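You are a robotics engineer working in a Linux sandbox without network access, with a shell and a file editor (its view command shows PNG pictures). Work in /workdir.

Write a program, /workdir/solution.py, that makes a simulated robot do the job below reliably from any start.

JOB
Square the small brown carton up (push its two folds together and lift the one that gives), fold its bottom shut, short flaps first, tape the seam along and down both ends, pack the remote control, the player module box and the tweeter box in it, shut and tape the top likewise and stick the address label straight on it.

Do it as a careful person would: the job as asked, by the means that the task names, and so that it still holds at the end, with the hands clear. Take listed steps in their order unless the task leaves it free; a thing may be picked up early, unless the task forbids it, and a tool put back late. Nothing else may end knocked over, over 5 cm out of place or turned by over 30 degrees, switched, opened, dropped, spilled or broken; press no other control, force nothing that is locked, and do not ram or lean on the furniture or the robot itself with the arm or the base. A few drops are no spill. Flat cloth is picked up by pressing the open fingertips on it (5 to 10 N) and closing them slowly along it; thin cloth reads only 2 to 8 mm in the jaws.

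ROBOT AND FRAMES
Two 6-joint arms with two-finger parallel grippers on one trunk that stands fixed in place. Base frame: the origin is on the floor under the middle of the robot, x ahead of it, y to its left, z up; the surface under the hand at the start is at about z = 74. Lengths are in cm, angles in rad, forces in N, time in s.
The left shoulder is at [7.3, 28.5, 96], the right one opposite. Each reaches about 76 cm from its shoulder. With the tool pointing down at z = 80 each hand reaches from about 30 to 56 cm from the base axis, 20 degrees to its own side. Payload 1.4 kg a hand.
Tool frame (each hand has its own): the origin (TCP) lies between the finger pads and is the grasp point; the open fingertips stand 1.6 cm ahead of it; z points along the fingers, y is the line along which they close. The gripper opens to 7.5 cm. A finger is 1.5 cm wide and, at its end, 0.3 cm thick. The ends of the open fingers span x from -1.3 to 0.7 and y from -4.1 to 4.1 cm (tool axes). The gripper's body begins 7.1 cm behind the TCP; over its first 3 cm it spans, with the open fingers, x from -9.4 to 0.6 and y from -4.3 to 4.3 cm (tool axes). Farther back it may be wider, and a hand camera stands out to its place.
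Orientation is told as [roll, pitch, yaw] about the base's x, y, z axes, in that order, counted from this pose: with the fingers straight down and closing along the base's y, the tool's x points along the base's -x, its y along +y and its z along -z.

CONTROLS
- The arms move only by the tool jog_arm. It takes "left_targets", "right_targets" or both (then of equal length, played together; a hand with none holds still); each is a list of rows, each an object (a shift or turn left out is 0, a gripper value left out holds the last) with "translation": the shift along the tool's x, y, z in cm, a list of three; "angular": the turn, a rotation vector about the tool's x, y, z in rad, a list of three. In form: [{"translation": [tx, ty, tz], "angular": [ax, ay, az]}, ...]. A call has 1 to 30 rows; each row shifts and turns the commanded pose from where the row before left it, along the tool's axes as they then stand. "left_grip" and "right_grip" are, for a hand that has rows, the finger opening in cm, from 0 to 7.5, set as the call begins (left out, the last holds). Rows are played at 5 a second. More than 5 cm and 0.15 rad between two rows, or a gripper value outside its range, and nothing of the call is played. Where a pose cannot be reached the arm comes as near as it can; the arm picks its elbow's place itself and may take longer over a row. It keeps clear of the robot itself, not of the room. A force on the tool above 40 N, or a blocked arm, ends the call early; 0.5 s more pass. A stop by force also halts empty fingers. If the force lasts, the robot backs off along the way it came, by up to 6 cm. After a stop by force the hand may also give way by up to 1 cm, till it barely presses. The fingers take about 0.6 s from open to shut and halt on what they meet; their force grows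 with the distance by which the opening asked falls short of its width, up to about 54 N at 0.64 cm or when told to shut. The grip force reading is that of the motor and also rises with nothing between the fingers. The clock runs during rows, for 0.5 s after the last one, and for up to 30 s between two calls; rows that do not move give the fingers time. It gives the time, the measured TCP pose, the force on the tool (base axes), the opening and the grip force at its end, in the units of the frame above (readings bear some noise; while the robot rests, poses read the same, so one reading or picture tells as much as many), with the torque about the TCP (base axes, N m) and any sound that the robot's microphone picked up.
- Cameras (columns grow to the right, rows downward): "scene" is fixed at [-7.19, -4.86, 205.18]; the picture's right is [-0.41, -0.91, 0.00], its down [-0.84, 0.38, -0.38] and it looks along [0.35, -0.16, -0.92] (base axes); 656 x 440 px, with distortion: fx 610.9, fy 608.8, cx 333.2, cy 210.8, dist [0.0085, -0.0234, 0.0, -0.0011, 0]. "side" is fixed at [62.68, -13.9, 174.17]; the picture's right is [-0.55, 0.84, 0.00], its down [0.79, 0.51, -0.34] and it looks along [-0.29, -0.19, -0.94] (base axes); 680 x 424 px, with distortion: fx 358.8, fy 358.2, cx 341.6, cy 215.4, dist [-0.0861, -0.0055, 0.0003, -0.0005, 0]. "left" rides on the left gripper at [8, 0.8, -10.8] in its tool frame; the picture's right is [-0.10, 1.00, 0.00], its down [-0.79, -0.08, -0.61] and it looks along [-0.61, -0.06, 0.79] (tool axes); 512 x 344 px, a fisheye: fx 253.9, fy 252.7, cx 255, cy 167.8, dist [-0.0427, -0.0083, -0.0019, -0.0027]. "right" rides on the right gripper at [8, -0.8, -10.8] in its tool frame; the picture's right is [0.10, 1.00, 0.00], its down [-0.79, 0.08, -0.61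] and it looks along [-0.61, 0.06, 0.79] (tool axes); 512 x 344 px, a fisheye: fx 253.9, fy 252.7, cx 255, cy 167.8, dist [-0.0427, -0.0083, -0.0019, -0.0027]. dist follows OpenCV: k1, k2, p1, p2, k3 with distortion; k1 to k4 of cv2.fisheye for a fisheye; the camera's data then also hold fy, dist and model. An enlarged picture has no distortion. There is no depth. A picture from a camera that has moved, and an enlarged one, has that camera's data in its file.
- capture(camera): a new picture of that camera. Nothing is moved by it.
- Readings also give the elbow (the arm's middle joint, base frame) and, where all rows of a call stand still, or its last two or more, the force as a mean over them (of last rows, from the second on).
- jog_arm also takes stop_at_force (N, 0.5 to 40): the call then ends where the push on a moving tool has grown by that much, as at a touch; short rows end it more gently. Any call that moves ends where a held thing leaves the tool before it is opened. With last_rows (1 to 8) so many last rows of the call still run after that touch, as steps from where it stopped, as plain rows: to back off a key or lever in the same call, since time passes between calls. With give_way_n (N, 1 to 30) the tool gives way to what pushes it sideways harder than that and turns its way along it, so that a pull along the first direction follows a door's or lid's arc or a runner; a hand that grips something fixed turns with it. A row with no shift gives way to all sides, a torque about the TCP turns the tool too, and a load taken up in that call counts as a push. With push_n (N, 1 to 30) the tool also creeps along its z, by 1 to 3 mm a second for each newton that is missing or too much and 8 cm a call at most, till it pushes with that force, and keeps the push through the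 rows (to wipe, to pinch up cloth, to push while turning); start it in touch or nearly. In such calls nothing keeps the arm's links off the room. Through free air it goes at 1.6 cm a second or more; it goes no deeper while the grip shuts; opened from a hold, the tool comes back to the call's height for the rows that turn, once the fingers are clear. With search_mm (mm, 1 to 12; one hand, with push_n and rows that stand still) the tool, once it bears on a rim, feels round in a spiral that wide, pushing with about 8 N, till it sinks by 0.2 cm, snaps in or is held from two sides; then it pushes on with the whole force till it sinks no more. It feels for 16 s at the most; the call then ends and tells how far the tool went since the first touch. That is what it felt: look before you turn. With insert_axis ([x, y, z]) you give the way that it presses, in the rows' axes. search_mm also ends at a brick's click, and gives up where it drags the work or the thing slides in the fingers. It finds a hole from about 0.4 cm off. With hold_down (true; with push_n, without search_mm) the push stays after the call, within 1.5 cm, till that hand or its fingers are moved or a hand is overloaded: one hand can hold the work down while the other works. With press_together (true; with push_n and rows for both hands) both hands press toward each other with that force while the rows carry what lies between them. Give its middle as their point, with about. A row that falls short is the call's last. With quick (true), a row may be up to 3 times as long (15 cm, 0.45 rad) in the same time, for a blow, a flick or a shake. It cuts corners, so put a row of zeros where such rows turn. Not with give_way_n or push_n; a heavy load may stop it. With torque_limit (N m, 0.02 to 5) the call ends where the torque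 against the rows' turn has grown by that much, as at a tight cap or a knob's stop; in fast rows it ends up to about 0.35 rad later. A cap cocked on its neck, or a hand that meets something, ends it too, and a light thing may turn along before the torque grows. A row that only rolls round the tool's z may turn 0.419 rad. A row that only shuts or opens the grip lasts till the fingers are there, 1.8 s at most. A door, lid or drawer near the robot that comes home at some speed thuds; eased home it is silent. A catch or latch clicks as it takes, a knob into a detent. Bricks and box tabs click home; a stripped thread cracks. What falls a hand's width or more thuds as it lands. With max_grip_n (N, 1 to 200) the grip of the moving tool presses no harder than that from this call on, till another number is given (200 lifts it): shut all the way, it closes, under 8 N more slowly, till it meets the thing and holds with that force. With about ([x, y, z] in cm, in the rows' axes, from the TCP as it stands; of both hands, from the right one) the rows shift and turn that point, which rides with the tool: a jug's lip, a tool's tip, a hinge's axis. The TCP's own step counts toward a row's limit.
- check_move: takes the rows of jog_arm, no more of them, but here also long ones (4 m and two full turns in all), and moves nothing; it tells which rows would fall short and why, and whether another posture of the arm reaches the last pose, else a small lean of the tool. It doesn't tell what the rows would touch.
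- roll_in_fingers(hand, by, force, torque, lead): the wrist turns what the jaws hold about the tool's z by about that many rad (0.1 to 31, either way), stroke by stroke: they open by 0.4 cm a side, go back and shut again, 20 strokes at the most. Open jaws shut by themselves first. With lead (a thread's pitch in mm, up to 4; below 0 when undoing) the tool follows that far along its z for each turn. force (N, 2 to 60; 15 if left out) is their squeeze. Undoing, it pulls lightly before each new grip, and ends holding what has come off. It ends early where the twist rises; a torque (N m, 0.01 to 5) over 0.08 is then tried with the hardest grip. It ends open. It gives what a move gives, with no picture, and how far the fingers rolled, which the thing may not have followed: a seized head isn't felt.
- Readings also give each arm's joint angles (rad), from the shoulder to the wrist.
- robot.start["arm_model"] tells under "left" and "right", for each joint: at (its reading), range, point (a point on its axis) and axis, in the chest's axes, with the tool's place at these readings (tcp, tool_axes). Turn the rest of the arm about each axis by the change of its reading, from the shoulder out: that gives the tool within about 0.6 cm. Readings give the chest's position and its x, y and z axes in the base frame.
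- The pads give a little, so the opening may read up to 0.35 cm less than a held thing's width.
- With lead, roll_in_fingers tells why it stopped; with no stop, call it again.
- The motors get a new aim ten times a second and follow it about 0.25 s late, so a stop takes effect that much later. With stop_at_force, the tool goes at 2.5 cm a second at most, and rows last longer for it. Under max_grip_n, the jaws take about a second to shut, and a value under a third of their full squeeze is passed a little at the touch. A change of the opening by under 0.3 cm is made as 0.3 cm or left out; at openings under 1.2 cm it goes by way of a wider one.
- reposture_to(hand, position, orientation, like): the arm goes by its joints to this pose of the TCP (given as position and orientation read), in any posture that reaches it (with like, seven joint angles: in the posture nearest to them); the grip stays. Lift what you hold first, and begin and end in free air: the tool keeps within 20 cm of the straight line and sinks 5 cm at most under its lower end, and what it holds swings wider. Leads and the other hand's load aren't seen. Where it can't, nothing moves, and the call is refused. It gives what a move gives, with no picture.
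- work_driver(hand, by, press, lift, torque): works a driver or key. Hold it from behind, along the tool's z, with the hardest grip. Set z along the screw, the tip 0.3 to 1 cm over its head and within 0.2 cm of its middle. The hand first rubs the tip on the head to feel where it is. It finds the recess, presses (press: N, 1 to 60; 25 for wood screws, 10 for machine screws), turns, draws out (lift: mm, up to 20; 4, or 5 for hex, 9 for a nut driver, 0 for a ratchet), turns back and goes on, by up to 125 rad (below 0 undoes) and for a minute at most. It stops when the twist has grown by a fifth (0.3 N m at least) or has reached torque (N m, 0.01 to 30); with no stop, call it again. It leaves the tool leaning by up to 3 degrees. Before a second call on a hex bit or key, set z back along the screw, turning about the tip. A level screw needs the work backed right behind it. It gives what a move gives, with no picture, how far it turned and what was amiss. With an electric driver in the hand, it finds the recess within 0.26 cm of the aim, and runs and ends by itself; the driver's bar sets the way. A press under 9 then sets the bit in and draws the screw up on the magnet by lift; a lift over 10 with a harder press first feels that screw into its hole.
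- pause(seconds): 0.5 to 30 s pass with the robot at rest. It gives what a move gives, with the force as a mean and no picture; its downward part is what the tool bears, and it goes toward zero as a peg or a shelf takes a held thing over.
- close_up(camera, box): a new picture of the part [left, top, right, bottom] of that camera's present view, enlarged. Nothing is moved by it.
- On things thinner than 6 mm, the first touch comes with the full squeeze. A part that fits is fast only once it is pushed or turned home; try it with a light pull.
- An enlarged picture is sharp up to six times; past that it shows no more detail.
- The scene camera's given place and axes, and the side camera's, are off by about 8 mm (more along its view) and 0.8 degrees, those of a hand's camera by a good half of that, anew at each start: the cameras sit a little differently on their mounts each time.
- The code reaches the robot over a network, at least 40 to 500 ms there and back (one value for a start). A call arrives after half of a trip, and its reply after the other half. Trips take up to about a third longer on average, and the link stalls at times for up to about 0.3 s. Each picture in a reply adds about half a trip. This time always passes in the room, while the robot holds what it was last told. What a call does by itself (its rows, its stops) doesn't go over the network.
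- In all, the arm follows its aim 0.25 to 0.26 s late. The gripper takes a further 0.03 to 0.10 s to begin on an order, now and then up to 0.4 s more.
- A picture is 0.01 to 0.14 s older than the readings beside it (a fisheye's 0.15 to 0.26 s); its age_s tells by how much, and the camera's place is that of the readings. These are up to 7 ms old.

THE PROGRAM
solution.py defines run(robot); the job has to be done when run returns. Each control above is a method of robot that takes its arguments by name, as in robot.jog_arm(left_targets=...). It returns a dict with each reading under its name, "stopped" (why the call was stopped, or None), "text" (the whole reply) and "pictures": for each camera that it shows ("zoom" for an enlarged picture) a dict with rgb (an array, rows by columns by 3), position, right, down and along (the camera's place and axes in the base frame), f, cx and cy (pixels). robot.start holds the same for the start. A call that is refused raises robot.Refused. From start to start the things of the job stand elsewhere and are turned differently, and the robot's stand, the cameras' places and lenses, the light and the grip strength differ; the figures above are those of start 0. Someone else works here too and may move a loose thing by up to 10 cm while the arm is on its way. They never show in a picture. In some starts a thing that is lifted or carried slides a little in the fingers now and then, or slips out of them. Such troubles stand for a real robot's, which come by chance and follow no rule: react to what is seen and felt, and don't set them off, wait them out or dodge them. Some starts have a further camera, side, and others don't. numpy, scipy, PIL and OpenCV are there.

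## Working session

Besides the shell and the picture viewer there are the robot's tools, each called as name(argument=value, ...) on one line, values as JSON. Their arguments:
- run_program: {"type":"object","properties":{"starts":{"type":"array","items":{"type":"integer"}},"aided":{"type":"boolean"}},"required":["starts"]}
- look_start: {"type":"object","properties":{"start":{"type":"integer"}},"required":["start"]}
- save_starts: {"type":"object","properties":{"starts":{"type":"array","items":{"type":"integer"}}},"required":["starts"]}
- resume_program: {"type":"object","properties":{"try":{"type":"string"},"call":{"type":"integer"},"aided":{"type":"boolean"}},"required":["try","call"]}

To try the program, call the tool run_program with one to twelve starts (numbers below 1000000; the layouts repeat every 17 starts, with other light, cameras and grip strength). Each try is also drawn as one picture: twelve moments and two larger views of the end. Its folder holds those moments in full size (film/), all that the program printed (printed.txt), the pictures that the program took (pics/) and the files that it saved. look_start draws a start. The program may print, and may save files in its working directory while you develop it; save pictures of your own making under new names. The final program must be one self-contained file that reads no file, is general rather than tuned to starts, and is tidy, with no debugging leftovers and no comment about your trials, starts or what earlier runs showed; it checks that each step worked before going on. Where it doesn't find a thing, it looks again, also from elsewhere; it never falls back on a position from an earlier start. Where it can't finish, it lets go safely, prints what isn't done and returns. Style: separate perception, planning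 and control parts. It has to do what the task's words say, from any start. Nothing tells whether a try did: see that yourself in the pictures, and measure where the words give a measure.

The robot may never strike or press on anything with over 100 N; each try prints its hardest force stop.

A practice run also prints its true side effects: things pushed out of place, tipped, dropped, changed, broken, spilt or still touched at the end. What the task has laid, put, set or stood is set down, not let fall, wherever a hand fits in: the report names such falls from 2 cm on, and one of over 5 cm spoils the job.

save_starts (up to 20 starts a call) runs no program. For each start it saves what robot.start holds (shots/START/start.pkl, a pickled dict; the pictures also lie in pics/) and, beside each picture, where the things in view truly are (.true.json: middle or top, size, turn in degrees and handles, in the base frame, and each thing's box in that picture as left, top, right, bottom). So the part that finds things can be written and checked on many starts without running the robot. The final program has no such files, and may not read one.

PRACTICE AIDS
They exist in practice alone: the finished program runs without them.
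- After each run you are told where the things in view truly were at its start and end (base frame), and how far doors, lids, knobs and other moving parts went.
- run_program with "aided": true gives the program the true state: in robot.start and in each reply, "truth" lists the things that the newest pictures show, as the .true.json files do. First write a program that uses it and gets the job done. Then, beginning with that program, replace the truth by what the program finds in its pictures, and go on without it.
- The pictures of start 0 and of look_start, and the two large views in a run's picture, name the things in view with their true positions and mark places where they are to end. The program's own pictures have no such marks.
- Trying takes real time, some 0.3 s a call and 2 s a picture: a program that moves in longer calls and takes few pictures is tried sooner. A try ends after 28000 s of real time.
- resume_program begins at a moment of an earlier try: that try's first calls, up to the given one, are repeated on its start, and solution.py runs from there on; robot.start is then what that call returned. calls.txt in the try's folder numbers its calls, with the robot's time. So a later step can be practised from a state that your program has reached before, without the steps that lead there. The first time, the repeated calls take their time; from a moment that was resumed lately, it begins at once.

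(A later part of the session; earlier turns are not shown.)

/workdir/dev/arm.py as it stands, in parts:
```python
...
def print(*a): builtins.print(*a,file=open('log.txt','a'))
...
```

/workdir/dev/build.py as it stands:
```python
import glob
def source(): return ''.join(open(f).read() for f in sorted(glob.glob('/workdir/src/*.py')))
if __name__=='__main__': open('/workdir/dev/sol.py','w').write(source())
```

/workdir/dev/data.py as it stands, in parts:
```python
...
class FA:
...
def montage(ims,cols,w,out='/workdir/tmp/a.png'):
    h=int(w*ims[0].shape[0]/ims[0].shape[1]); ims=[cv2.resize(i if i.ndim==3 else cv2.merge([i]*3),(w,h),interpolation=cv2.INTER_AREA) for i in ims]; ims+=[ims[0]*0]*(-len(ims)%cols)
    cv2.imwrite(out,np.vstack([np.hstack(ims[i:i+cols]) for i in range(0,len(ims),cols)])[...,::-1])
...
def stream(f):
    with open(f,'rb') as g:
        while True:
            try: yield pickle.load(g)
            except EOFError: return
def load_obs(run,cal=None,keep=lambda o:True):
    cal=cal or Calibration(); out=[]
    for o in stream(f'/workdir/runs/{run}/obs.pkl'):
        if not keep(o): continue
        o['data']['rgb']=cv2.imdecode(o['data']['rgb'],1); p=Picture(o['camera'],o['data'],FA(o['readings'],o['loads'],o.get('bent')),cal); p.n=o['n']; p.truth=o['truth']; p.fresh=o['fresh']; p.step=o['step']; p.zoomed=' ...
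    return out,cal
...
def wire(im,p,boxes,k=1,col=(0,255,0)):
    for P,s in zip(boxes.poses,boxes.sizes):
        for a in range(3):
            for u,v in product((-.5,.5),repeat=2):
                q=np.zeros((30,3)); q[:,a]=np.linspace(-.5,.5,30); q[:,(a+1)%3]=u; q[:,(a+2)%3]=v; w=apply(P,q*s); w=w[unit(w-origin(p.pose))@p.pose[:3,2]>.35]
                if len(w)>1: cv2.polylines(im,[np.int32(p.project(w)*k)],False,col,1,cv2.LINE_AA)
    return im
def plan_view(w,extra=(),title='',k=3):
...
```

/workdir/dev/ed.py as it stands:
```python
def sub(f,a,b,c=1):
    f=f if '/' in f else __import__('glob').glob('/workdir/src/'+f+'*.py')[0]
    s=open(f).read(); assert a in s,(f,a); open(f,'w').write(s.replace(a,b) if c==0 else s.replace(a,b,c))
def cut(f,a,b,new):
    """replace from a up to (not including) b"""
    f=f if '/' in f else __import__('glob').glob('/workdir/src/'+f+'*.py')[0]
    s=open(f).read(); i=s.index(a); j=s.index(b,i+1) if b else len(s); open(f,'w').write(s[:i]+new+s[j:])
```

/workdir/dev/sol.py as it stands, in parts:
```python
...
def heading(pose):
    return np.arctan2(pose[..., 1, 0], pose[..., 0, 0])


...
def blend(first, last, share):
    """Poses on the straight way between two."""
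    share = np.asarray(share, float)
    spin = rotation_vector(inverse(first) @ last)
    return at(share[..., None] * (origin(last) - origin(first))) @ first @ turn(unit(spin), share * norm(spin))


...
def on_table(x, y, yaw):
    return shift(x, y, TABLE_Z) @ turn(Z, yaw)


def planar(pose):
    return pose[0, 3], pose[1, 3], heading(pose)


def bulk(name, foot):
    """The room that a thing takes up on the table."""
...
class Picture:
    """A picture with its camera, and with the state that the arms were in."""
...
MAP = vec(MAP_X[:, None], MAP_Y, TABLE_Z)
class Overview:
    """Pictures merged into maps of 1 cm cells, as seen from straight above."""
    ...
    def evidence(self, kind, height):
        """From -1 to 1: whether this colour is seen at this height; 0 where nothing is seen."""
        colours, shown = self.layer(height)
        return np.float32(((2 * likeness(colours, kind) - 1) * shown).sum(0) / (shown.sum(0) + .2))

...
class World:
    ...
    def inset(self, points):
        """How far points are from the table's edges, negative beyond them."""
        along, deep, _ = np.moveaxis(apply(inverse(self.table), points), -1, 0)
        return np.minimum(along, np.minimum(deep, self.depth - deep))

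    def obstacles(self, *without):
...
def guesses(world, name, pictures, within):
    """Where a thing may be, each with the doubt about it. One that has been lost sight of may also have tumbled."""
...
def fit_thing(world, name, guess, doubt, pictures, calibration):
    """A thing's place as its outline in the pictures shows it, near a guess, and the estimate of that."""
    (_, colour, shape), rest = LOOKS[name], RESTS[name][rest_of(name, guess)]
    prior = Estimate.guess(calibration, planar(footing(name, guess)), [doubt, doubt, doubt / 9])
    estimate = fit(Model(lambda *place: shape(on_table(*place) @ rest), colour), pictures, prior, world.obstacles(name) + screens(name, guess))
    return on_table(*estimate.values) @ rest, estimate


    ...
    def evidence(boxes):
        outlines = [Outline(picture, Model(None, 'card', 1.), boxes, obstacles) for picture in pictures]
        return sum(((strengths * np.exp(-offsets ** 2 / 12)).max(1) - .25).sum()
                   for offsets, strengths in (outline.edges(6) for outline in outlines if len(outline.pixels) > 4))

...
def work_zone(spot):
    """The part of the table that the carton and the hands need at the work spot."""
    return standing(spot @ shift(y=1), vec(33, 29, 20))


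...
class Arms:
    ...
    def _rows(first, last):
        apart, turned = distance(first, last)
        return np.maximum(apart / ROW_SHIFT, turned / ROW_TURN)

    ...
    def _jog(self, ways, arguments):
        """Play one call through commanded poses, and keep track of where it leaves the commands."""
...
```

```bash
cd /workdir && cat dev/data.py | head -70; sed -n 55,100p dev/harness.py | cut -c1-260
```

```text
import sys,pickle,json,glob,time,os; sys.path.insert(0,'/workdir/dev'); sys.dont_write_bytecode=True
from sol import *
np.set_printoptions(precision=2,suppress=True,linewidth=200)
D=np.radians
M=pickle.load(open('/workdir/tmp/M.pkl','rb'))
def tpose(t): return at(t['centre'])@turn(Z,D(t['yaw']))
def true_flat(n):
    t=M[n%17]['small brown carton inside']; p=apply(at(t['top'])@turn(Z,D(t['yaw'])),vec(7,4.2)); return Carton(p[0],p[1],D(t['yaw']),False,FLAT)
class FA:
    def __init__(s,r,loads=None,bent=None): s.readings=r; s.l=loads or {}; s.b=bent
    def bent(s,h): return s.b[h] if s.b else read_joints(s.readings,h)
    def opening(s,h): return s.readings[h+'_grip_width']
    def load_balls(s,h): return s.l.get(h)
def start_pics(n,cal=None):
    s=pickle.load(open(f'/workdir/shots/{n}/start.pkl','rb')); cal=cal or Calibration()
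    return [Picture(c,d,FA(s),cal) for c,d in s['pictures'].items()]
def montage(ims,cols,w,out='/workdir/tmp/a.png'):
    h=int(w*ims[0].shape[0]/ims[0].shape[1]); ims=[cv2.resize(i if i.ndim==3 else cv2.merge([i]*3),(w,h),interpolation=cv2.INTER_AREA) for i in ims]; ims+=[ims[0]*0]*(-len(ims)%cols)
    cv2.imwrite(out,np.vstack([np.hstack(ims[i:i+cols]) for i in range(0,len(ims),cols)])[...,::-1])
def u8(a,lo,hi): return np.uint8(np.clip((np.nan_to_num(a,nan=lo)-lo)/(hi-lo),0,1)*255)
def stream(f):
    with open(f,'rb') as g:
        while True:
            try: yield pickle.load(g)
            except EOFError: return
def load_obs(run,cal=None,keep=lambda o:True):
    cal=cal or Calibration(); out=[]
    for o in stream(f'/workdir/runs/{run}/obs.pkl'):
        if not keep(o): continue
        o['data']['rgb']=cv2.imdecode(o['data']['rgb'],1); p=Picture(o['camera'],o['data'],FA(o['readings'],o['loads'],o.get('bent')),cal); p.n=o['n']; p.truth=o['truth']; p.fresh=o['fresh']; p.step=o['step']; p.zoomed='dist' not in o['data'] and o['data']['f']>700; out.append(p)
    return out,cal
def draw(p,model,values,obst=Boxes(),k=2,crop=True):
    o=Outline(p,model,model.boxes(*values),obst); im=cv2.resize(p.rgb,None,fx=k,fy=k,interpolation=cv2.INTER_CUBIC)
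    if len(o.pixels)<5: return im
    off,st=o.edges(7)
    for q,n,f,s,ou,w in zip(o.pixels,o.normals,off,st,o.outer,o.weights):
        sup=(s/w*np.exp(-f**2/8)).max(); cv2.circle(im,tuple(np.int32(((q+.5)*k-.5)*4)),5,(0,255,0 if ou else 255) if sup>.4 else (255,0,0 if ou else 255),-1,cv2.LINE_AA,2)
    if crop:
        lo,hi=o.pixels.min(0)*k,o.pixels.max(0)*k; c=(lo+hi)/2; r=max((hi-lo)[0]/2/1.3,(hi-lo)[1]/2)+15
        im=cv2.getRectSubPix(im,(int(2.6*r),int(2*r)),tuple(map(float,c)))
    return im
FLATM=Model(lambda x,y,yaw:Carton(x,y,yaw,shear=FLAT).boxes(),'card')
def true_cal(ps,n,cal):
    T=true_flat(n); tv=np.array([T.x,T.y,T.yaw]); use=[p for p in ps if p.zoomed][-2:]+[p for p in ps if p.camera in HANDS][2:12]
    c0=Calibration()
    for h in HANDS: find_mount(c0,[p for p in ps if p.camera==h][:6])
    prior=e=Estimate.guess(c0,tv,[.05,.05,.005])
    for p in use:
        f=fit(FLATM,[p],e)
        if f.support>.4: e=f
    e=fit(FLATM,use,prior,start=e.mean); cal.errors=e.mean[:ERRORS]; cal.certainty=leading(e.certainty,ERRORS)
    for p in ps:
        if p not in use: p.place(cal)
    return e,use
def wire(im,p,boxes,k=1,col=(0,255,0)):
    for P,s in zip(boxes.poses,boxes.sizes):
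        for a in range(3):
            for u,v in product((-.5,.5),repeat=2):
                q=np.zeros((30,3)); q[:,a]=np.linspace(-.5,.5,30); q[:,(a+1)%3]=u; q[:,(a+2)%3]=v; w=apply(P,q*s); w=w[unit(w-origin(p.pose))@p.pose[:3,2]>.35]
                if len(w)>1: cv2.polylines(im,[np.int32(p.project(w)*k)],False,col,1,cv2.LINE_AA)
    return im
def plan_view(w,extra=(),title='',k=3):
    im=np.full((120*k,150*k,3),255,np.uint8); px=lambda P:np.int32(np.c_[(55-P[:,1])*k,(92-P[:,0])*k])
    cv2.fillPoly(im,[px(apply(w.table,np.array([[0,0,0],[200,0,0],[200,w.depth,0],[0,w.depth,0]])))],(240,228,210))
    def box(B,col,t=-1):
        for P,s in zip(B.poses,B.sizes):
            h=cv2.convexHull(px(apply(P,np.array(list(product((-.5,.5),repeat=3)))*s))); cv2.drawContours(im,[h],-1,col,t)
    if w.carton: box(w.carton.boxes(),(205,170,110))
    for nme,p in w.places.items(): box(bulk(nme,p),{'le':(180,180,180),'ta':(220,40,40),'la':(60,60,90),'re':(0,0,0),'pl':(0,160,0),'tw':(0,0,230)}[nme[:2]])
    box(TRUNK,(90,90,90),1)
@safe(np.zeros(3))
def off(world,name,place=None):
    P=world.place(name) if place is None else place
    if name=='carton' and G.n-G.tube_n<4: T=tube(); c,a,per=origin(T),heading(T),1
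    elif name in TN and TN[name][0] in G.truth: t=G.truth[TN[name][0]]; c,a,per=np.array(t['centre']),D(t['yaw']+TN[name][1]),TN[name][2]
    else: return np.zeros(3)
    return np.r_[(origin(P)-c)[:2],DEG(wrap(heading(P)-a,per*np.pi))]
_rec=sol.recognise; _fc=sol.find_carton
def _recognise(world,name,pictures,cal,within=0):
    old=world.places.get(name); lost=name in world.lost; ok=_rec(world,name,pictures,cal,within)
    if name!='carton':
        e=off(world,name) if ok else None; moved=ok and old is not None and distance(old,world.places[name])[0]>2.5; rev=sys._getframe(2).f_code.co_name=='review'
        if (not ok and within and not rev) or (ok and (norm(e[:2])>(1.5 if rev else .8) or abs(e[2])>(12 if rev else 5) or G.verbose or moved or lost)): log('see',name[:5],'r'*rev+'L'*lost+'*'*(within>99)+(f' moved{distance(old,world.places[name])[0]:.0f}' if 
    return ok
def _find_carton(world,states,pictures,cal,anywhere=False):
    c,e=_fc(world,states,pictures,cal,anywhere); o=off(world,'carton',c.foot)
    if G.keep: pickle.dump((G.n,G.step,[getattr(p,'n',0) for p in pictures],states[0],anywhere,world,cal,c,e.support,o),open('fits.pkl','ab'))
    if G.judging is not None: G.judging.append(round(float(e.support),2))
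    elif e.support<.43 or norm(o[:2])>.7 or abs(o[2])>2.5 or G.verbose: log('fit','*'*bool(anywhere),''.join(p.camera[:2] for p in pictures),e.support,o,f'sh{DEG(c.shear):.0f}',*([DEG(c.flaps[:4]).round()] if max(c.flaps[:4])>.1 else []))
    return c,e
sol.recognise=_recognise; sol.find_carton=_find_carton
@safe(None)
def report(name,hands=HANDS):
    a=G.work.arms; R=attitude(G.work.world.carton.foot)
    if G.tube_n==G.n: T=tube(); s=[origin(T)-TABLE_Z*Z,f'y{DEG(heading(T)):.0f} r{DEG(np.arctan2(-T[2,1],T[2,2])):.0f}']
    else: s=[]
    log(name,*s,angles(),*[x for h in hands for x in (h[0],rotate(inverse(R),apply(a.pose(h),TIP)-apply(a.aims[h].pose,TIP)))])
class Stage(dict): pass
_chosen=sol.chosen; _move=Arms.move
def chosen_(ways,numbers):
    out={}
    for name,st in _chosen(ways,numbers).items():
        out[name]=st
        for aims in st.values():
            for a in aims: a.name=name
    return out
def displace_(stages,hand,motion):
    if norm(origin(motion@stages['ready'][hand][0].pose)-origin(stages['ready'][hand][0].pose))>.9: log('displace',origin(motion@stages['ready'][hand][0].pose)-origin(stages['ready'][hand][0].pose),DEG(heading(motion)))
    for name,ways in stages.items():
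        ways[hand]=[replace(a,pose=motion@a.pose) for a in ways[hand]]
        for a in ways[hand]: a.name=name
sol.displace=displace_
def move_(self,ways,*a,**k):
    name=getattr(next(iter(ways.values()))[-1],'name','') if 'grips' not in k else 'grip'
    n=max(map(len,ways.values()))
    if G.pushing: name='push%.1f'%norm(list(ways.values())[-1][-1].wrench[:3])
```

```bash
cd /workdir && cat > tmp/t.py <<'E'
import sys; sys.path.insert(0,'/workdir/dev')
from data import *
run='073_start58'
w=pickle.load(open(f'runs/{run}/state_pack1.pkl','rb'))[1]; W=w.world; cal=w.calibration
ps,_=load_obs(run,cal,lambda o:551<=o['n']<=559)
n='remote control'; print(planar(W.places[n]),[(p.n,p.camera) for p in ps])
ims=[]
for p in ps[-6:]:
    im=p.rgb.copy(); wire(im,p,bulk(n,W.places[n])); wire(im,p,bulk('label',W.places['label']),col=(255,255,0)); wire(im,p,bulk(n,on_table(60,-12,heading(W.places[n])+.25)),col=(255,0,0)); ims.append(im)
montage(ims,3,480)
for P in (ps[-7:-4],ps[-4:]):
  for g,d in guesses(W,n,P,14):
    pl,e=fit_thing(W,n,g,d,P,cal); print(np.array(planar(g)),np.array(planar(pl)),e.support,e.edges)
E
python3 tmp/t.py
```

```text
(np.float64(65.67583451771627), np.float64(-18.24491851364453), np.float64(-2.665860142022855)) [(551, 'left'), (552, 'right'), (553, 'scene'), (554, 'side'), (556, 'left'), (557, 'right'), (558, 'scene'), (559, 'side')]
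[ 65.7 -18.2  -2.7] [ 65.8 -18.4  -2.7] 0.6358857850847579 51
[ 66.  -18.   -2.7] [ 65.8 -18.4  -2.7] 0.6374808918831952 51
[ 65.7 -18.2  -2.7] [ 65.9 -18.6  -2.7] 0.3698414078624526 83
[ 59.  -13.   -2.4] [ 59.7 -11.7  -2.4] 0.5686728071518115 36
```

View /workdir/tmp/a.png

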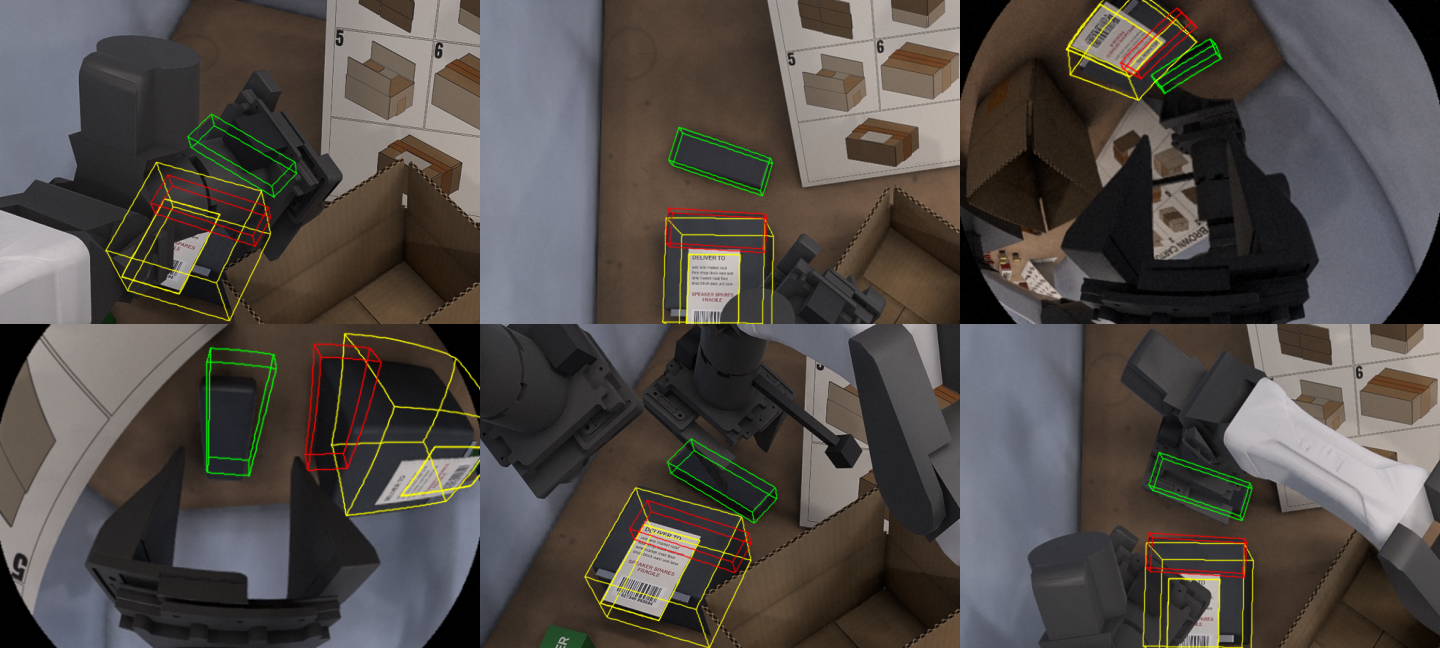

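```bash
cd /workdir && for s in 66 15; do echo "#### $s"; cut -c1-140 runs/073_start$s/log.txt | egrep -v " (fit |held|done|lineup|displace|see )" | sed -E 's/\(row.*: (meets[^;]*|joint .|out of reach).*/\1/; s/row [0-9]+//' | uniq -f1 | head -42; done; grep -h "siding\|tight" runs/073_start24/log.txt | cut -c1-100
```

```text
#### 66
0 == survey t=0 cpu=1
29 == room t=30 cpu=9
31 siding play l [30 -4] [42 9] 0s
49 siding twee r [42 -5] [57 -30] 0s
70 siding remo r [37 -14] [57 -42] 0s
151 == square t=192 cpu=58
258 tight square carto lift -1.28 r:self:pinch3@30
264 TEXT right:  meets the robot's body
1239 FAIL RecursionError maximum recursion depth exceeded _iterencode:435 _iterencode_dict:409 _iterencode_dict:409 _iterencode_list:328 _it
1239 == fail t=1059 cpu=104
#### 15
0 == survey t=0 cpu=1
29 == room t=42 cpu=10
31 siding play r [30 -4] [57 -33] 0s
53 siding twee l [42 -5] [42 12] 0s
73 siding remo r [37 -14] [69 -24] 1s
108 == square t=207 cpu=60
110 tight square carto lift -0.55 r:self:lower1@30
117 TEXT stop 8 (right hand): the force on the tool passed its limit at 40 N
139 == up1 t=265 cpu=63
171 == seal1 t=348 cpu=89
336 == about1 t=635 cpu=117
375 == seal2 t=708 cpu=124
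448 == up2 t=845 cpu=131
457 TEXT right:  meets the robot's body
1431 FAIL RecursionError maximum recursion depth exceeded _iterencode:435 _iterencode_dict:409 _iterencode_dict:409 _iterencode_list:328 _it
1431 == fail t=1996 cpu=136
31 siding twee r [33 -6] [66 -18] 0s
51 TROUBLE there is no place with enough room make_room:2792 set_aside:2725 siding:2118 best_place:1
57 siding remo l [49 -17] [69 -9] 0s
57 tight room remot lift -0.50 l:obst:set_down4@11
72 tight room remot leave 0.22 l:obst:ready0@33
169 tight square carto lift -0.58 r:self:lower1@30
183 tight square carto lift -0.10 r:self:strain7@30
528 tight up2 carto lower -0.97 r:obst:leave9@32
571 siding remo l [69 -8] [39 4] 0s
571 tight pack1 remot lift -0.57 l:obst:lower1@11
586 tight pack1 remot leave -0.51 l:self:set_down3@30
646 siding play l [50 8] [43 6] 0s
719 siding twee r [64 -18] [35 2] 0s
```

```bash
cd /workdir && for s in 51 65; do echo "#### $s"; cut -c1-140 runs/073_start$s/log.txt | egrep -v " (fit |held|done|lineup|displace|see )" | sed -E 's/\(row.*: (meets[^;]*|joint .|out of reach).*/\1/; s/row [0-9]+//' | uniq -f1 | head -45; done
```

```text
#### 51
0 == survey t=0 cpu=1
30 == room t=46 cpu=10
32 siding twee l [41 -7] [54 9] 0s
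50 siding play r [52 -10] [66 -24] 0s
70 siding remo r [53 -27] [66 0] 0s
105 == square t=158 cpu=22
135 == up1 t=204 cpu=26
153 == seal1 t=237 cpu=28
169 TEXT stop 5 (right hand): the force on the tool passed its limit at 40 N
192 judge 0.46 [-0.1 0.2 -0.1]
327 == about1 t=500 cpu=56
366 == seal2 t=565 cpu=65
403 TROUBLE a move was stopped play:2478 move:2253 _move:2330 _play:2371 _jog:2385 _give_up:2401
482 == up2 t=740 cpu=79
514 == pack1 t=795 cpu=83
526 siding remo r [65 0] [39 -38] 0s
526 tight pack1 remot lift 0.05 r:obst:ready0@30
549 tight pack1 remot lift -0.04 r:reach:lower1@0
571 tight pack1 remot lift -0.47 r:obst:lower1@22
577 TEXT stop 29 (right hand): the arm was blocked (hand on something outside)
577 TROUBLE a move was stopped play:2478 move:2253 _move:2330 _play:2371 _jog:2385 _give_up:2401
581 TEXT right:  joint 3
608 siding remo r [57 -4] [39 -42] 0s
608 tight pack1 remot lift -0.15 r:obst:lower1@28
626 tight pack1 remot lift -0.24 r:obst:ready0@23
643 tight pack1 remot lift -0.13 r:obst:lower1@29
660 tight pack1 remot lift -0.57 r:obst:lower1@28
678 TEXT the right wrist leant on something, up to 15 N
679 TEXT the right wrist leant on something, up to 13 N
680 TEXT the right wrist leant on something, up to 12 N
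695 tight pack1 remot lower -0.90 r:obst:lower1@2
696 TEXT the right upper arm leant on something, up to 9 N
705 TROUBLE the hands have no room at the remote control pack:3151 pick_up:2686 approach:2449
715 judge 0.09 0.45 [-0.4 0.1 -0.2]
715 TROUBLE the hands have no room at the carton pack:3139 centre:2928 bring:2923 slide:2909 approach:2449
745 judge 0.46 [-0.3 0.2 0.2]
745 TROUBLE the hands have no room at the carton pack:3139 centre:2928 bring:2923 slide:2909 approach:2449
745 FAIL RuntimeError dev patience persist:3254
745 == fail t=1061 cpu=125
#### 65
0 == survey t=0 cpu=1
29 == room t=40 cpu=10
31 siding remo r [44 -6] [24 -54] 0s
50 siding twee r [56 -20] [63 -6] 0s
100 == square t=130 cpu=25
144 == up1 t=188 cpu=30
162 == seal1 t=218 cpu=33
340 == about1 t=445 cpu=56
379 == seal2 t=500 cpu=63
452 == up2 t=606 cpu=72
484 == pack1 t=656 cpu=76
496 siding remo r [23 -53] [37 -42] 0s
546 TEXT the right forearm leant on something, up to 5 N
553 == pack2 t=727 cpu=85
567 siding play r [53 7] [39 -40] 0s
625 == pack3 t=801 cpu=92
639 siding twee r [62 -6] [41 -38] 0s
696 == seal3 t=872 cpu=98
765 TROUBLE a flap does not fold seal:3119 crease:2996 check_flaps:2627
810 TROUBLE a flap does not fold seal:3121 crease:2996 check_flaps:2627
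1061 FAIL RuntimeError dev patience persist:3254
1061 == fail t=1242 cpu=153
```

```bash
cd /workdir && cat src/e_control.py
```

```text
# =============================================================================
# Control
# =============================================================================

ROW_SHIFT, ROW_TURN = 4.4, .132
# Friction keeps a joint this far behind its command.
JOINT_LAG = .004


class Bump(Trouble):
    """The force of a touch has stopped the robot."""


@dataclass
class Load:
    """A thing in a hand: its foot in the tool's frame, and from that its balls and centre of weight."""
    name: str
    pose: np.ndarray
    width: float
    shape: np.ndarray
    weight: float = 0.
    balance: np.ndarray = field(default_factory=vec)

    @property
    def balls(self):
        return place_balls(self.pose, self.shape)


class Arms:
    """Moves the hands to true poses. The joints are springs, so a force is a command beyond the pose."""

    def __init__(self, robot, calibration):
        self.robot, self.calibration = robot, calibration
        self.readings = robot.start
        self.commands = {hand: read_pose(robot.start, hand) for hand in HANDS}
        self.aims = {hand: Aim(self.commands[hand]) for hand in HANDS}
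        self.lags = {hand: np.zeros(6) for hand in HANDS}
        self.loads = {}

    def joints(self, hand):
        return read_joints(self.readings, hand)

    def bent(self, hand):
        """The joint angles with what the links give under their load."""
        joints, wrench = self.joints(hand), self.aims[hand].wrench + self._weight(hand, self.aims[hand].pose)
        return joints - FLEX * deflection(hand, joints, wrench)

    def pose(self, hand):
        return self.calibration.arm(hand).pose(self.bent(hand))

    def miss(self, hand, point=TIP):
        """Where a point of the tool is, from where it is aimed."""
        return apply(self.pose(hand), point) - apply(self.aims[hand].pose, point)

    def opening(self, hand):
        return self.readings[hand + '_grip_width']

    def holds(self, hand):
        return hand in self.loads and abs(self.opening(hand) - self.loads[hand].width) < .8

    def load_balls(self, hand):
        return self.loads[hand].balls if hand in self.loads else None

    def balls(self, hand):
        return self.calibration.arm(hand).balls(self.joints(hand), self.opening(hand), self.load_balls(hand))

    def force(self, hand, point=TIP):
        """The force that a point of the tool exerts, judged by how far the joints trail their command."""
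        read, pose = self.joints(hand), read_pose(self.readings, hand)
        trail = solve_joints(hand, self.commands[hand])[0] - self._resting_command(hand)
        per_newton = deflection(hand, read, wrench_at(pose, point, np.eye(3)))
        weights = np.sqrt(JOINT_STIFFNESS)
        return np.linalg.lstsq((per_newton * weights).T, trail * weights, rcond=None)[0]

    def move(self, ways, pace=1., grips=None, **options):
        """Take each hand in straight lines through its aims (or bare poses), both hands in step.

        If a touch close to one of the aims is hard enough to stop the robot, the hands go on from there more gently.
        """
        both = {hand: as_aims(ways.get(hand, [self.aims[hand]])) for hand in HANDS}
        try:
            self._move(ways, pace, grips, options)
        except Bump:
            misses = [max(distance(self.pose(hand), aims[:count + 1][-1].pose)[0] for hand, aims in both.items())
                      for count in range(max(map(len, ways.values())))]
            if min(misses) > 2.5:
                raise
            reached = np.argmax(np.array(misses) < min(misses) + .5)
            self._move({hand: aims[reached:] or aims[-1:] for hand, aims in both.items()}, .1, grips, options)

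    def push(self, ways, force):
        """Go through aims whose wrenches are those for one newton, with the force that it takes to keep up with them.

        The force is a first guess. The hands give up where the greatest one does not do.
        """
        for aims in zip(*ways.values()):
            aims = dict(zip(ways, aims))
            for _ in range(4):
                self.move({hand: [Aim(aim.pose, force * aim.wrench)] for hand, aim in aims.items()}, .3)
                lag = -sum(self.miss(hand) @ aim.wrench[:3] for hand, aim in aims.items())
                give = sum(deflection(hand, self.joints(hand), aim.wrench) ** 2 @ JOINT_STIFFNESS for hand, aim in aims.items())
                force = np.clip(force + np.clip(.7 * lag / give, -2, 2), 1, 12)
                if lag < .4 * len(aims):
                    break
            if force == 12 and lag > 1.5:
                return

    def lower(self, hand, way):
        """Go down through aims in short steps, and tell whether nothing held the hand up."""
        for aim in as_aims(way):
            first = self.aims[hand].pose
            for pose in blend(first, aim.pose, np.linspace(0, 1, int(distance(first, aim.pose)[0] / 2.2) + 2)[1:]):
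                self.move({hand: [pose]}, .3)
                if self.miss(hand)[2] > 1.2:
                    return False
        return True

    def follow(self, routes, pace=1., grips=None):
        """Take the hands through free air by way of these joint angles."""
        poses = {hand: self.calibration.arm(hand).pose(joints) for hand, joints in routes.items()}
        self.aims.update({hand: Aim(way[-1]) for hand, way in poses.items()})
        self._play({hand: self._command_joints(hand, way, np.zeros(6)) for hand, way in poses.items()}, pace, grips, {})
        self.trim(*routes)

    def grip(self, openings, force=200):
        """Set the jaws, and wait until they are there."""
        self.move({hand: [self.aims[hand]] * 3 for hand in openings}, grips=openings, max_grip_n=force)

    def shut(self, force, *hands):
        """Shut the jaws until they press, and return the least opening that is left."""
        self.grip(dict.fromkeys(hands, 0), force)
        for _ in range(3):
            if any(self.readings[hand + '_grip_force'] < 9 and self.opening(hand) > .12 for hand in hands):
                self.move({hand: [self.aims[hand]] * 2 for hand in hands})
        return min(map(self.opening, hands))

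    def trim(self, *hands):
        """In free air a hand rests close to its command, which keeps the record of that from drifting."""
        for hand in hands:
            resting = tool_pose(hand, self._resting_command(hand))
            apart, turned = distance(self.commands[hand], resting)
            self.commands[hand] = blend(self.commands[hand], resting, .6 if apart < 1 and turned < .05 else 1.)

    def _move(self, ways, pace, grips, options):
        count = max(len(way) for way in ways.values())
        corners = {}
        for hand, way in ways.items():
            aims = as_aims(way)
            corners[hand] = [self.aims[hand]] + aims + aims[-1:] * (count - len(aims))
        poses, wrenches = {hand: [] for hand in ways}, {hand: [] for hand in ways}
        for index in range(count):
            pieces = int(max(self._rows(aims[index].pose, aims[index + 1].pose) for aims in corners.values()) * 1.05) + 1
            shares = np.arange(1, pieces + 1) / pieces
            for hand, aims in corners.items():
                first, last = aims[index:index + 2]
                poses[hand].extend(blend(first.pose, last.pose, shares))
                wrenches[hand].extend(first.wrench + shares[:, None] * (last.wrench - first.wrench))
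        self.aims.update({hand: aims[-1] for hand, aims in corners.items()})
        self._play({hand: self._command_joints(hand, np.array(poses[hand]), np.array(wrenches[hand])) for hand in ways},
                   pace, grips, options)

    def _resting_command(self, hand):
        read = self.joints(hand)
        return read + self.lags[hand] + deflection(hand, read, self._weight(hand, self.aims[hand].pose))

    @staticmethod
    def _rows(first, last):
        apart, turned = distance(first, last)
        return np.maximum(apart / ROW_SHIFT, turned / ROW_TURN)

    def _weight(self, hand, pose):
        load = self.loads.get(hand)
        return np.zeros(6) if load is None else wrench_at(pose, apply(load.pose, load.balance), load.weight * Z)

    def _command_joints(self, hand, poses, wrenches):
        """Where a joint would pass its limit, the tool gives up its direction and keeps its tip in place."""
        arm, tips = self.calibration.arm(hand), apply(poses, TIP)
        for _ in range(6):
            joints = arm.solve(poses)[0]
            lead = (1 + FLEX) * deflection(hand, joints, wrenches + self._weight(hand, poses))
            commanded = np.clip(joints + lead, JOINT_LOW + [.03, .03, .35, .03, .03, .03], JOINT_HIGH - .03)
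            if np.allclose(commanded, joints + lead):
                break
            poses = tip_at(tips, attitude(arm.pose(commanded - lead)))
        last = solve_joints(hand, self.commands[hand])[0] - self.lags[hand]
        for joints, step in zip(commanded, np.diff(commanded, axis=0, prepend=[last])):
            self.lags[hand] = np.clip(self.lags[hand] + step, -JOINT_LAG, JOINT_LAG)
            joints += self.lags[hand]
        return commanded

    def _play(self, paths, pace, grips, options):
        """Cut ways through commanded joint angles into rows, and play them."""
        paths = {hand: np.vstack([solve_joints(hand, self.commands[hand])[0], path]) for hand, path in paths.items()}
        fine = [tool_pose(hand, np.linspace(path[:-1], path[1:], 9)) for hand, path in paths.items()]
        counts = np.max([8 * self._rows(poses[:-1], poses[1:]).max(0) for poses in fine], 0) // pace + 1
        poses = {hand: tool_pose(hand, np.concatenate([np.linspace(a, b, int(count) + 1)[1:]
                                                       for a, b, count in zip(path, path[1:], counts)]))
                 for hand, path in paths.items()}
        for start in range(0, int(counts.sum()), 30):
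            self._jog({hand: np.concatenate([[self.commands[hand]], way[start:start + 30]]) for hand, way in poses.items()},
                      {hand + '_grip': float(np.clip(opening, 0, WIDE_OPEN)) for hand, opening in (grips or {}).items()} | options)

    def _jog(self, ways, arguments):
        """Play one call through commanded poses, and keep track of where it leaves the commands."""
        for hand, way in ways.items():
            arguments[hand + '_targets'] = [{'translation': origin(row).tolist(), 'angular': rotation_vector(row).tolist()}
                                            for row in inverse(way[:-1]) @ way[1:]]
        try:
            self.readings = self.robot.jog_arm(**arguments)
        except self.robot.Refused as refusal:
            self._give_up(f'a move was refused ({refusal})')
        if self.readings['stopped']:
            self.commands = {hand: read_pose(self.readings, hand) for hand in HANDS}
            self._give_up(f'a move was stopped ({self.readings["stopped"]})', Bump if 'force' in self.readings['stopped'] else Trouble)
        shorts = re.findall(r'(left|right) hand out of reach.*?row (\d+).*?short by ([\d.]+) cm', self.readings['text'])
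        row = min(int(short[1]) for short in shorts) if shorts else len(way) - 1
        self.commands.update({hand: way[row] for hand, way in ways.items()})
        for hand, _, short in shorts:
            resting = tool_pose(hand, self._resting_command(hand))
            apart = distance(self.commands[hand], resting)[0]
            self.commands[hand] = blend(self.commands[hand], resting, min(float(short) / (apart + .01), 1))
        if any(float(short[2]) > 2 for short in shorts):
            self._give_up('a hand does not reach its aim')
        if row < len(way) - 1:
            self._jog({hand: np.concatenate([blend(self.commands[hand], way[row + 1], [0, .5]), way[row + 1:]])
                       for hand, way in ways.items()}, arguments)

    def _give_up(self, reason, kind=Trouble):
        self.aims = {hand: Aim(self.pose(hand)) for hand in HANDS}
        raise kind(reason)
```

```bash
cd /workdir && sed -n 70,80p dev/data.py | cut -c1-250; cat > tmp/t.py <<'E'
import sys; sys.path.insert(0,'/workdir/dev')
from data import *
ims=[]
for s,st in ((58,'room'),(66,'room'),(51,'room'),(58,'pack1'),(15,'up2'),(51,'pack1')):
    w=pickle.load(open(f'runs/073_start{s}/state_{st}.pkl','rb'))[1]
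    ims.append(plan_view(w,title=f'{s} {st}'))
montage(ims,3,450)
E
python3 tmp/t.py
```

```text
    box(TRUNK,(90,90,90),1)
    for B,col in extra: box(B,col,1)
    cv2.putText(im,str(title),(5,20),0,.6,(0,0,0),2); return im
def true_carton(T,yaw=-QUARTER):
    """the Carton that the truth describes (needs both end walls)"""
    c=lambda k:np.array(T['C '+k]['centre']); sh=D(T['C right wall']['now'])
    z=unit(np.array(T['C right wall']['axis'])); d=c('right wall')-c('left wall'); d=unit(d-z*(d@z))
    x=rotate(turn(z,np.arctan2(CARD*np.cos(sh),20+CARD*np.sin(sh))),d); m=(c('right wall')+c('left wall'))/2
    names=[f'{w} {e}' for e in('top','bottom') for w in('front','right','back','left')]
    up=abs(z[2])>.7; want=vec(np.cos(yaw),np.sin(yaw),0)
    if x@want<0: x=-x; names=[names[i] for i in(2,3,0,1,6,7,4,5)]Traceback (most recent call last):
  File "/workdir/tmp/t.py", line 6, in <module>
    ims.append(plan_view(w,title=f'{s} {st}'))
               ~~~~~~~~~^^^^^^^^^^^^^^^^^^^^^
  File "/workdir/dev/data.py", line 64, in plan_view
    cv2.fillPoly(im,[px(apply(w.table,np.array([[0,0,0],[200,0,0],[200,w.depth,0],[0,w.depth,0]])))],(240,228,210))
                              ^^^^^^^
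AttributeError: 'Work' object has no attribute 'table'
```

View /workdir/tmp/a.png

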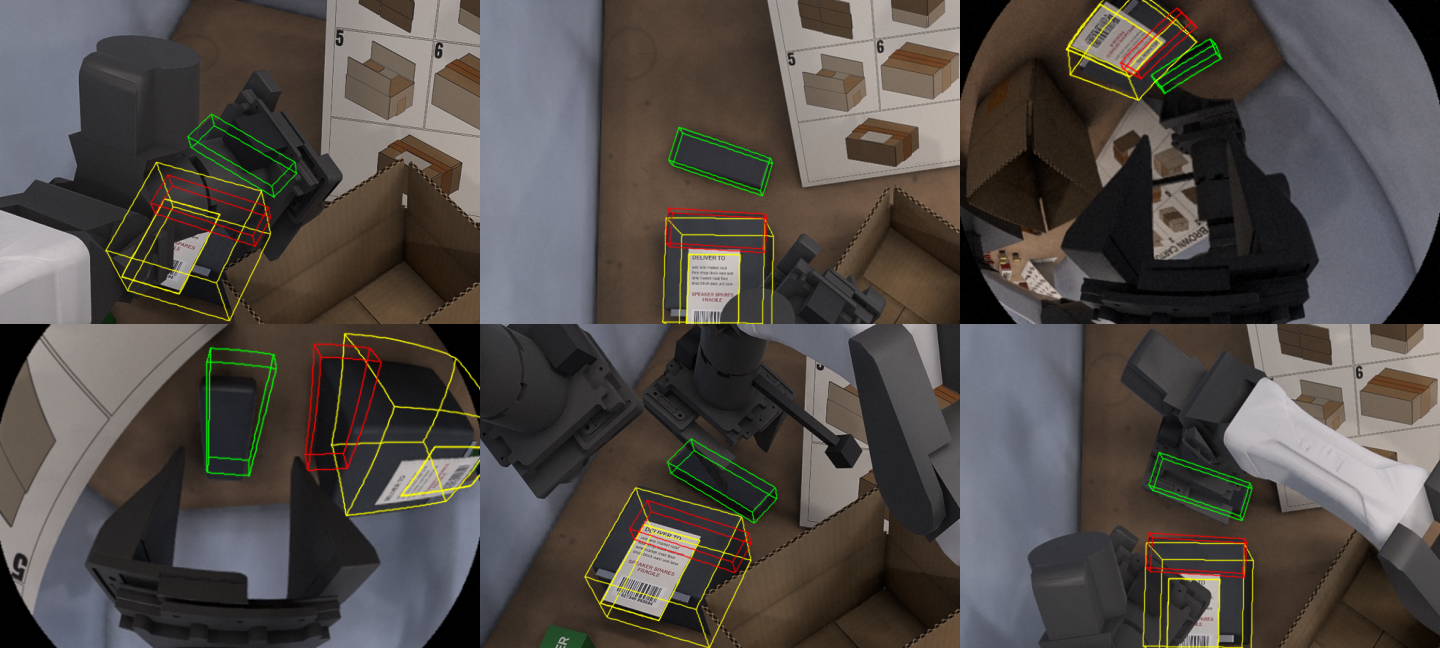

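```bash
cd /workdir && cat > tmp/e.py <<'E'
import sys; sys.path.insert(0,'/workdir/dev')
from ed import *
sub('e_',"""    def _jog(self, ways, arguments):
        \"\"\"Play one call through commanded poses, and keep track of where it leaves the commands.\"\"\"
""","""    def _jog(self, ways, arguments, tries=35):
        \"\"\"Play one call through commanded poses, and keep track of where it leaves the commands.

        A row that falls a little short ends the call, so the rest is played in another one.
        \"\"\"
""")
sub('e_',"        if any(float(short[2]) > 2 for short in shorts):","        if not tries or any(float(short[2]) > 2 for short in shorts):")
cut('e_',"            self._jog({hand: np.concatenate([blend(self.commands[hand], way[row + 1], [0, .5])","\n    def _give_up","""            pieces = int(max(self._rows(self.commands[hand], way[row + 1]) for hand, way in ways.items())) + 1
            self._jog({hand: np.concatenate([blend(self.commands[hand], way[row + 1], np.arange(pieces) / pieces), way[row + 1:]])
                       for hand, way in ways.items()}, arguments, tries - 1)
""")
E
python3 tmp/e.py; python3 dev/build.py; cat > tmp/pv.py <<'E'
import sys; sys.path.insert(0,'/workdir/dev')
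from data import *
ims=[]
for a in sys.argv[1:]:
    r,st=a.split('/')
    w=pickle.load(open(glob.glob(f'runs/{r.replace("_","_start")}/state_{st}.pkl')[0],'rb'))[1]
    ims.append(plan_view(w.world,[(work_zone(w.spot),(0,0,255))] if w.spot is not None else [],title=a))
montage(ims,3,450)
E
python3 tmp/pv.py 073_58/room 073_66/room 073_51/room 073_58/pack1 073_15/up2 073_51/pack1
```

```text
(no output)
```

View /workdir/tmp/a.png

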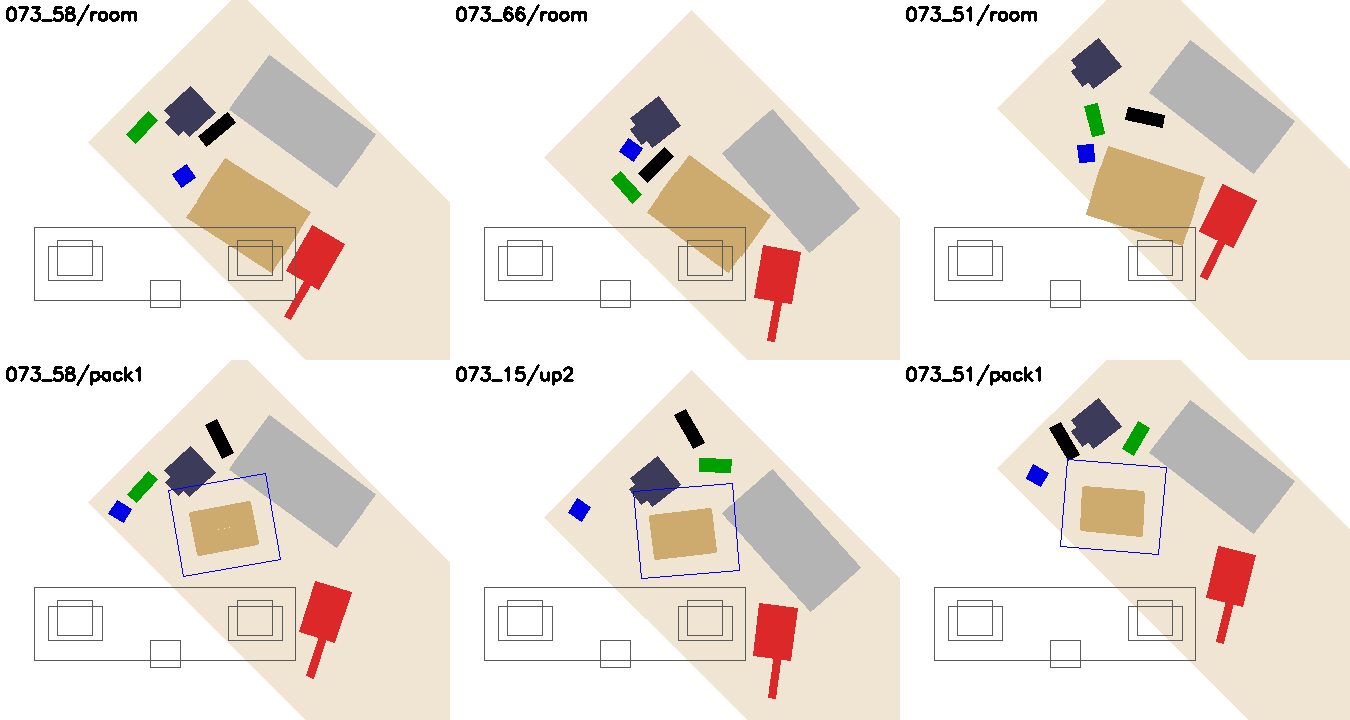

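```bash
cd /workdir && cat > tmp/t.py <<'E'
import sys; sys.path.insert(0,'/workdir/dev')
from data import *
runs={}
for f in sorted(glob.glob('runs/07[123]*/state_room.pkl')): runs[int(f.split('start')[1].split('/')[0])%17]=os.path.dirname(f)
ims=[]
for L,r in sorted(runs.items()):
    w=pickle.load(open(r+'/state_room.pkl','rb'))[1]; W=w.world
    ps=[]
    for o in stream(r+'/obs.pkl'):
        if o['n']>29: break
        if o['n']>=20:
            o['data']['rgb']=cv2.imdecode(o['data']['rgb'],1); ps.append(Picture(o['camera'],o['data'],FA(o['readings'],o['loads'],o.get('bent')),w.calibration))
    ev=Overview(ps,W.obstacles()).evidence('brown',1)
    im=plan_view(W,[(W.clutter,(255,0,255))],title=L)
    for q in MAP[(abs(ev)<.05)&(W.inset(MAP)>0)]: cv2.circle(im,(int((55-q[1])*3),int((92-q[0])*3)),0,(0,0,0))
    for R in (33,50): cv2.circle(im,(int((55+28.5)*3),int((92-7.3)*3)),R*3,(0,150,255))
    ims.append(im)
montage(ims,6,260)
E
python3 tmp/t.py; grep -n "JOINT_LOW\b.*=\|JOINT_HIGH\b.*=" src/b_models.py | head -3
```

```text
14:JOINT_LOW = np.array([-2.583, -1.536, .035, -1.536, -1.536, -2.059])
15:JOINT_HIGH = np.array([2.583, 2.059, 3.054, 1.536, 1.536, 2.059])
```

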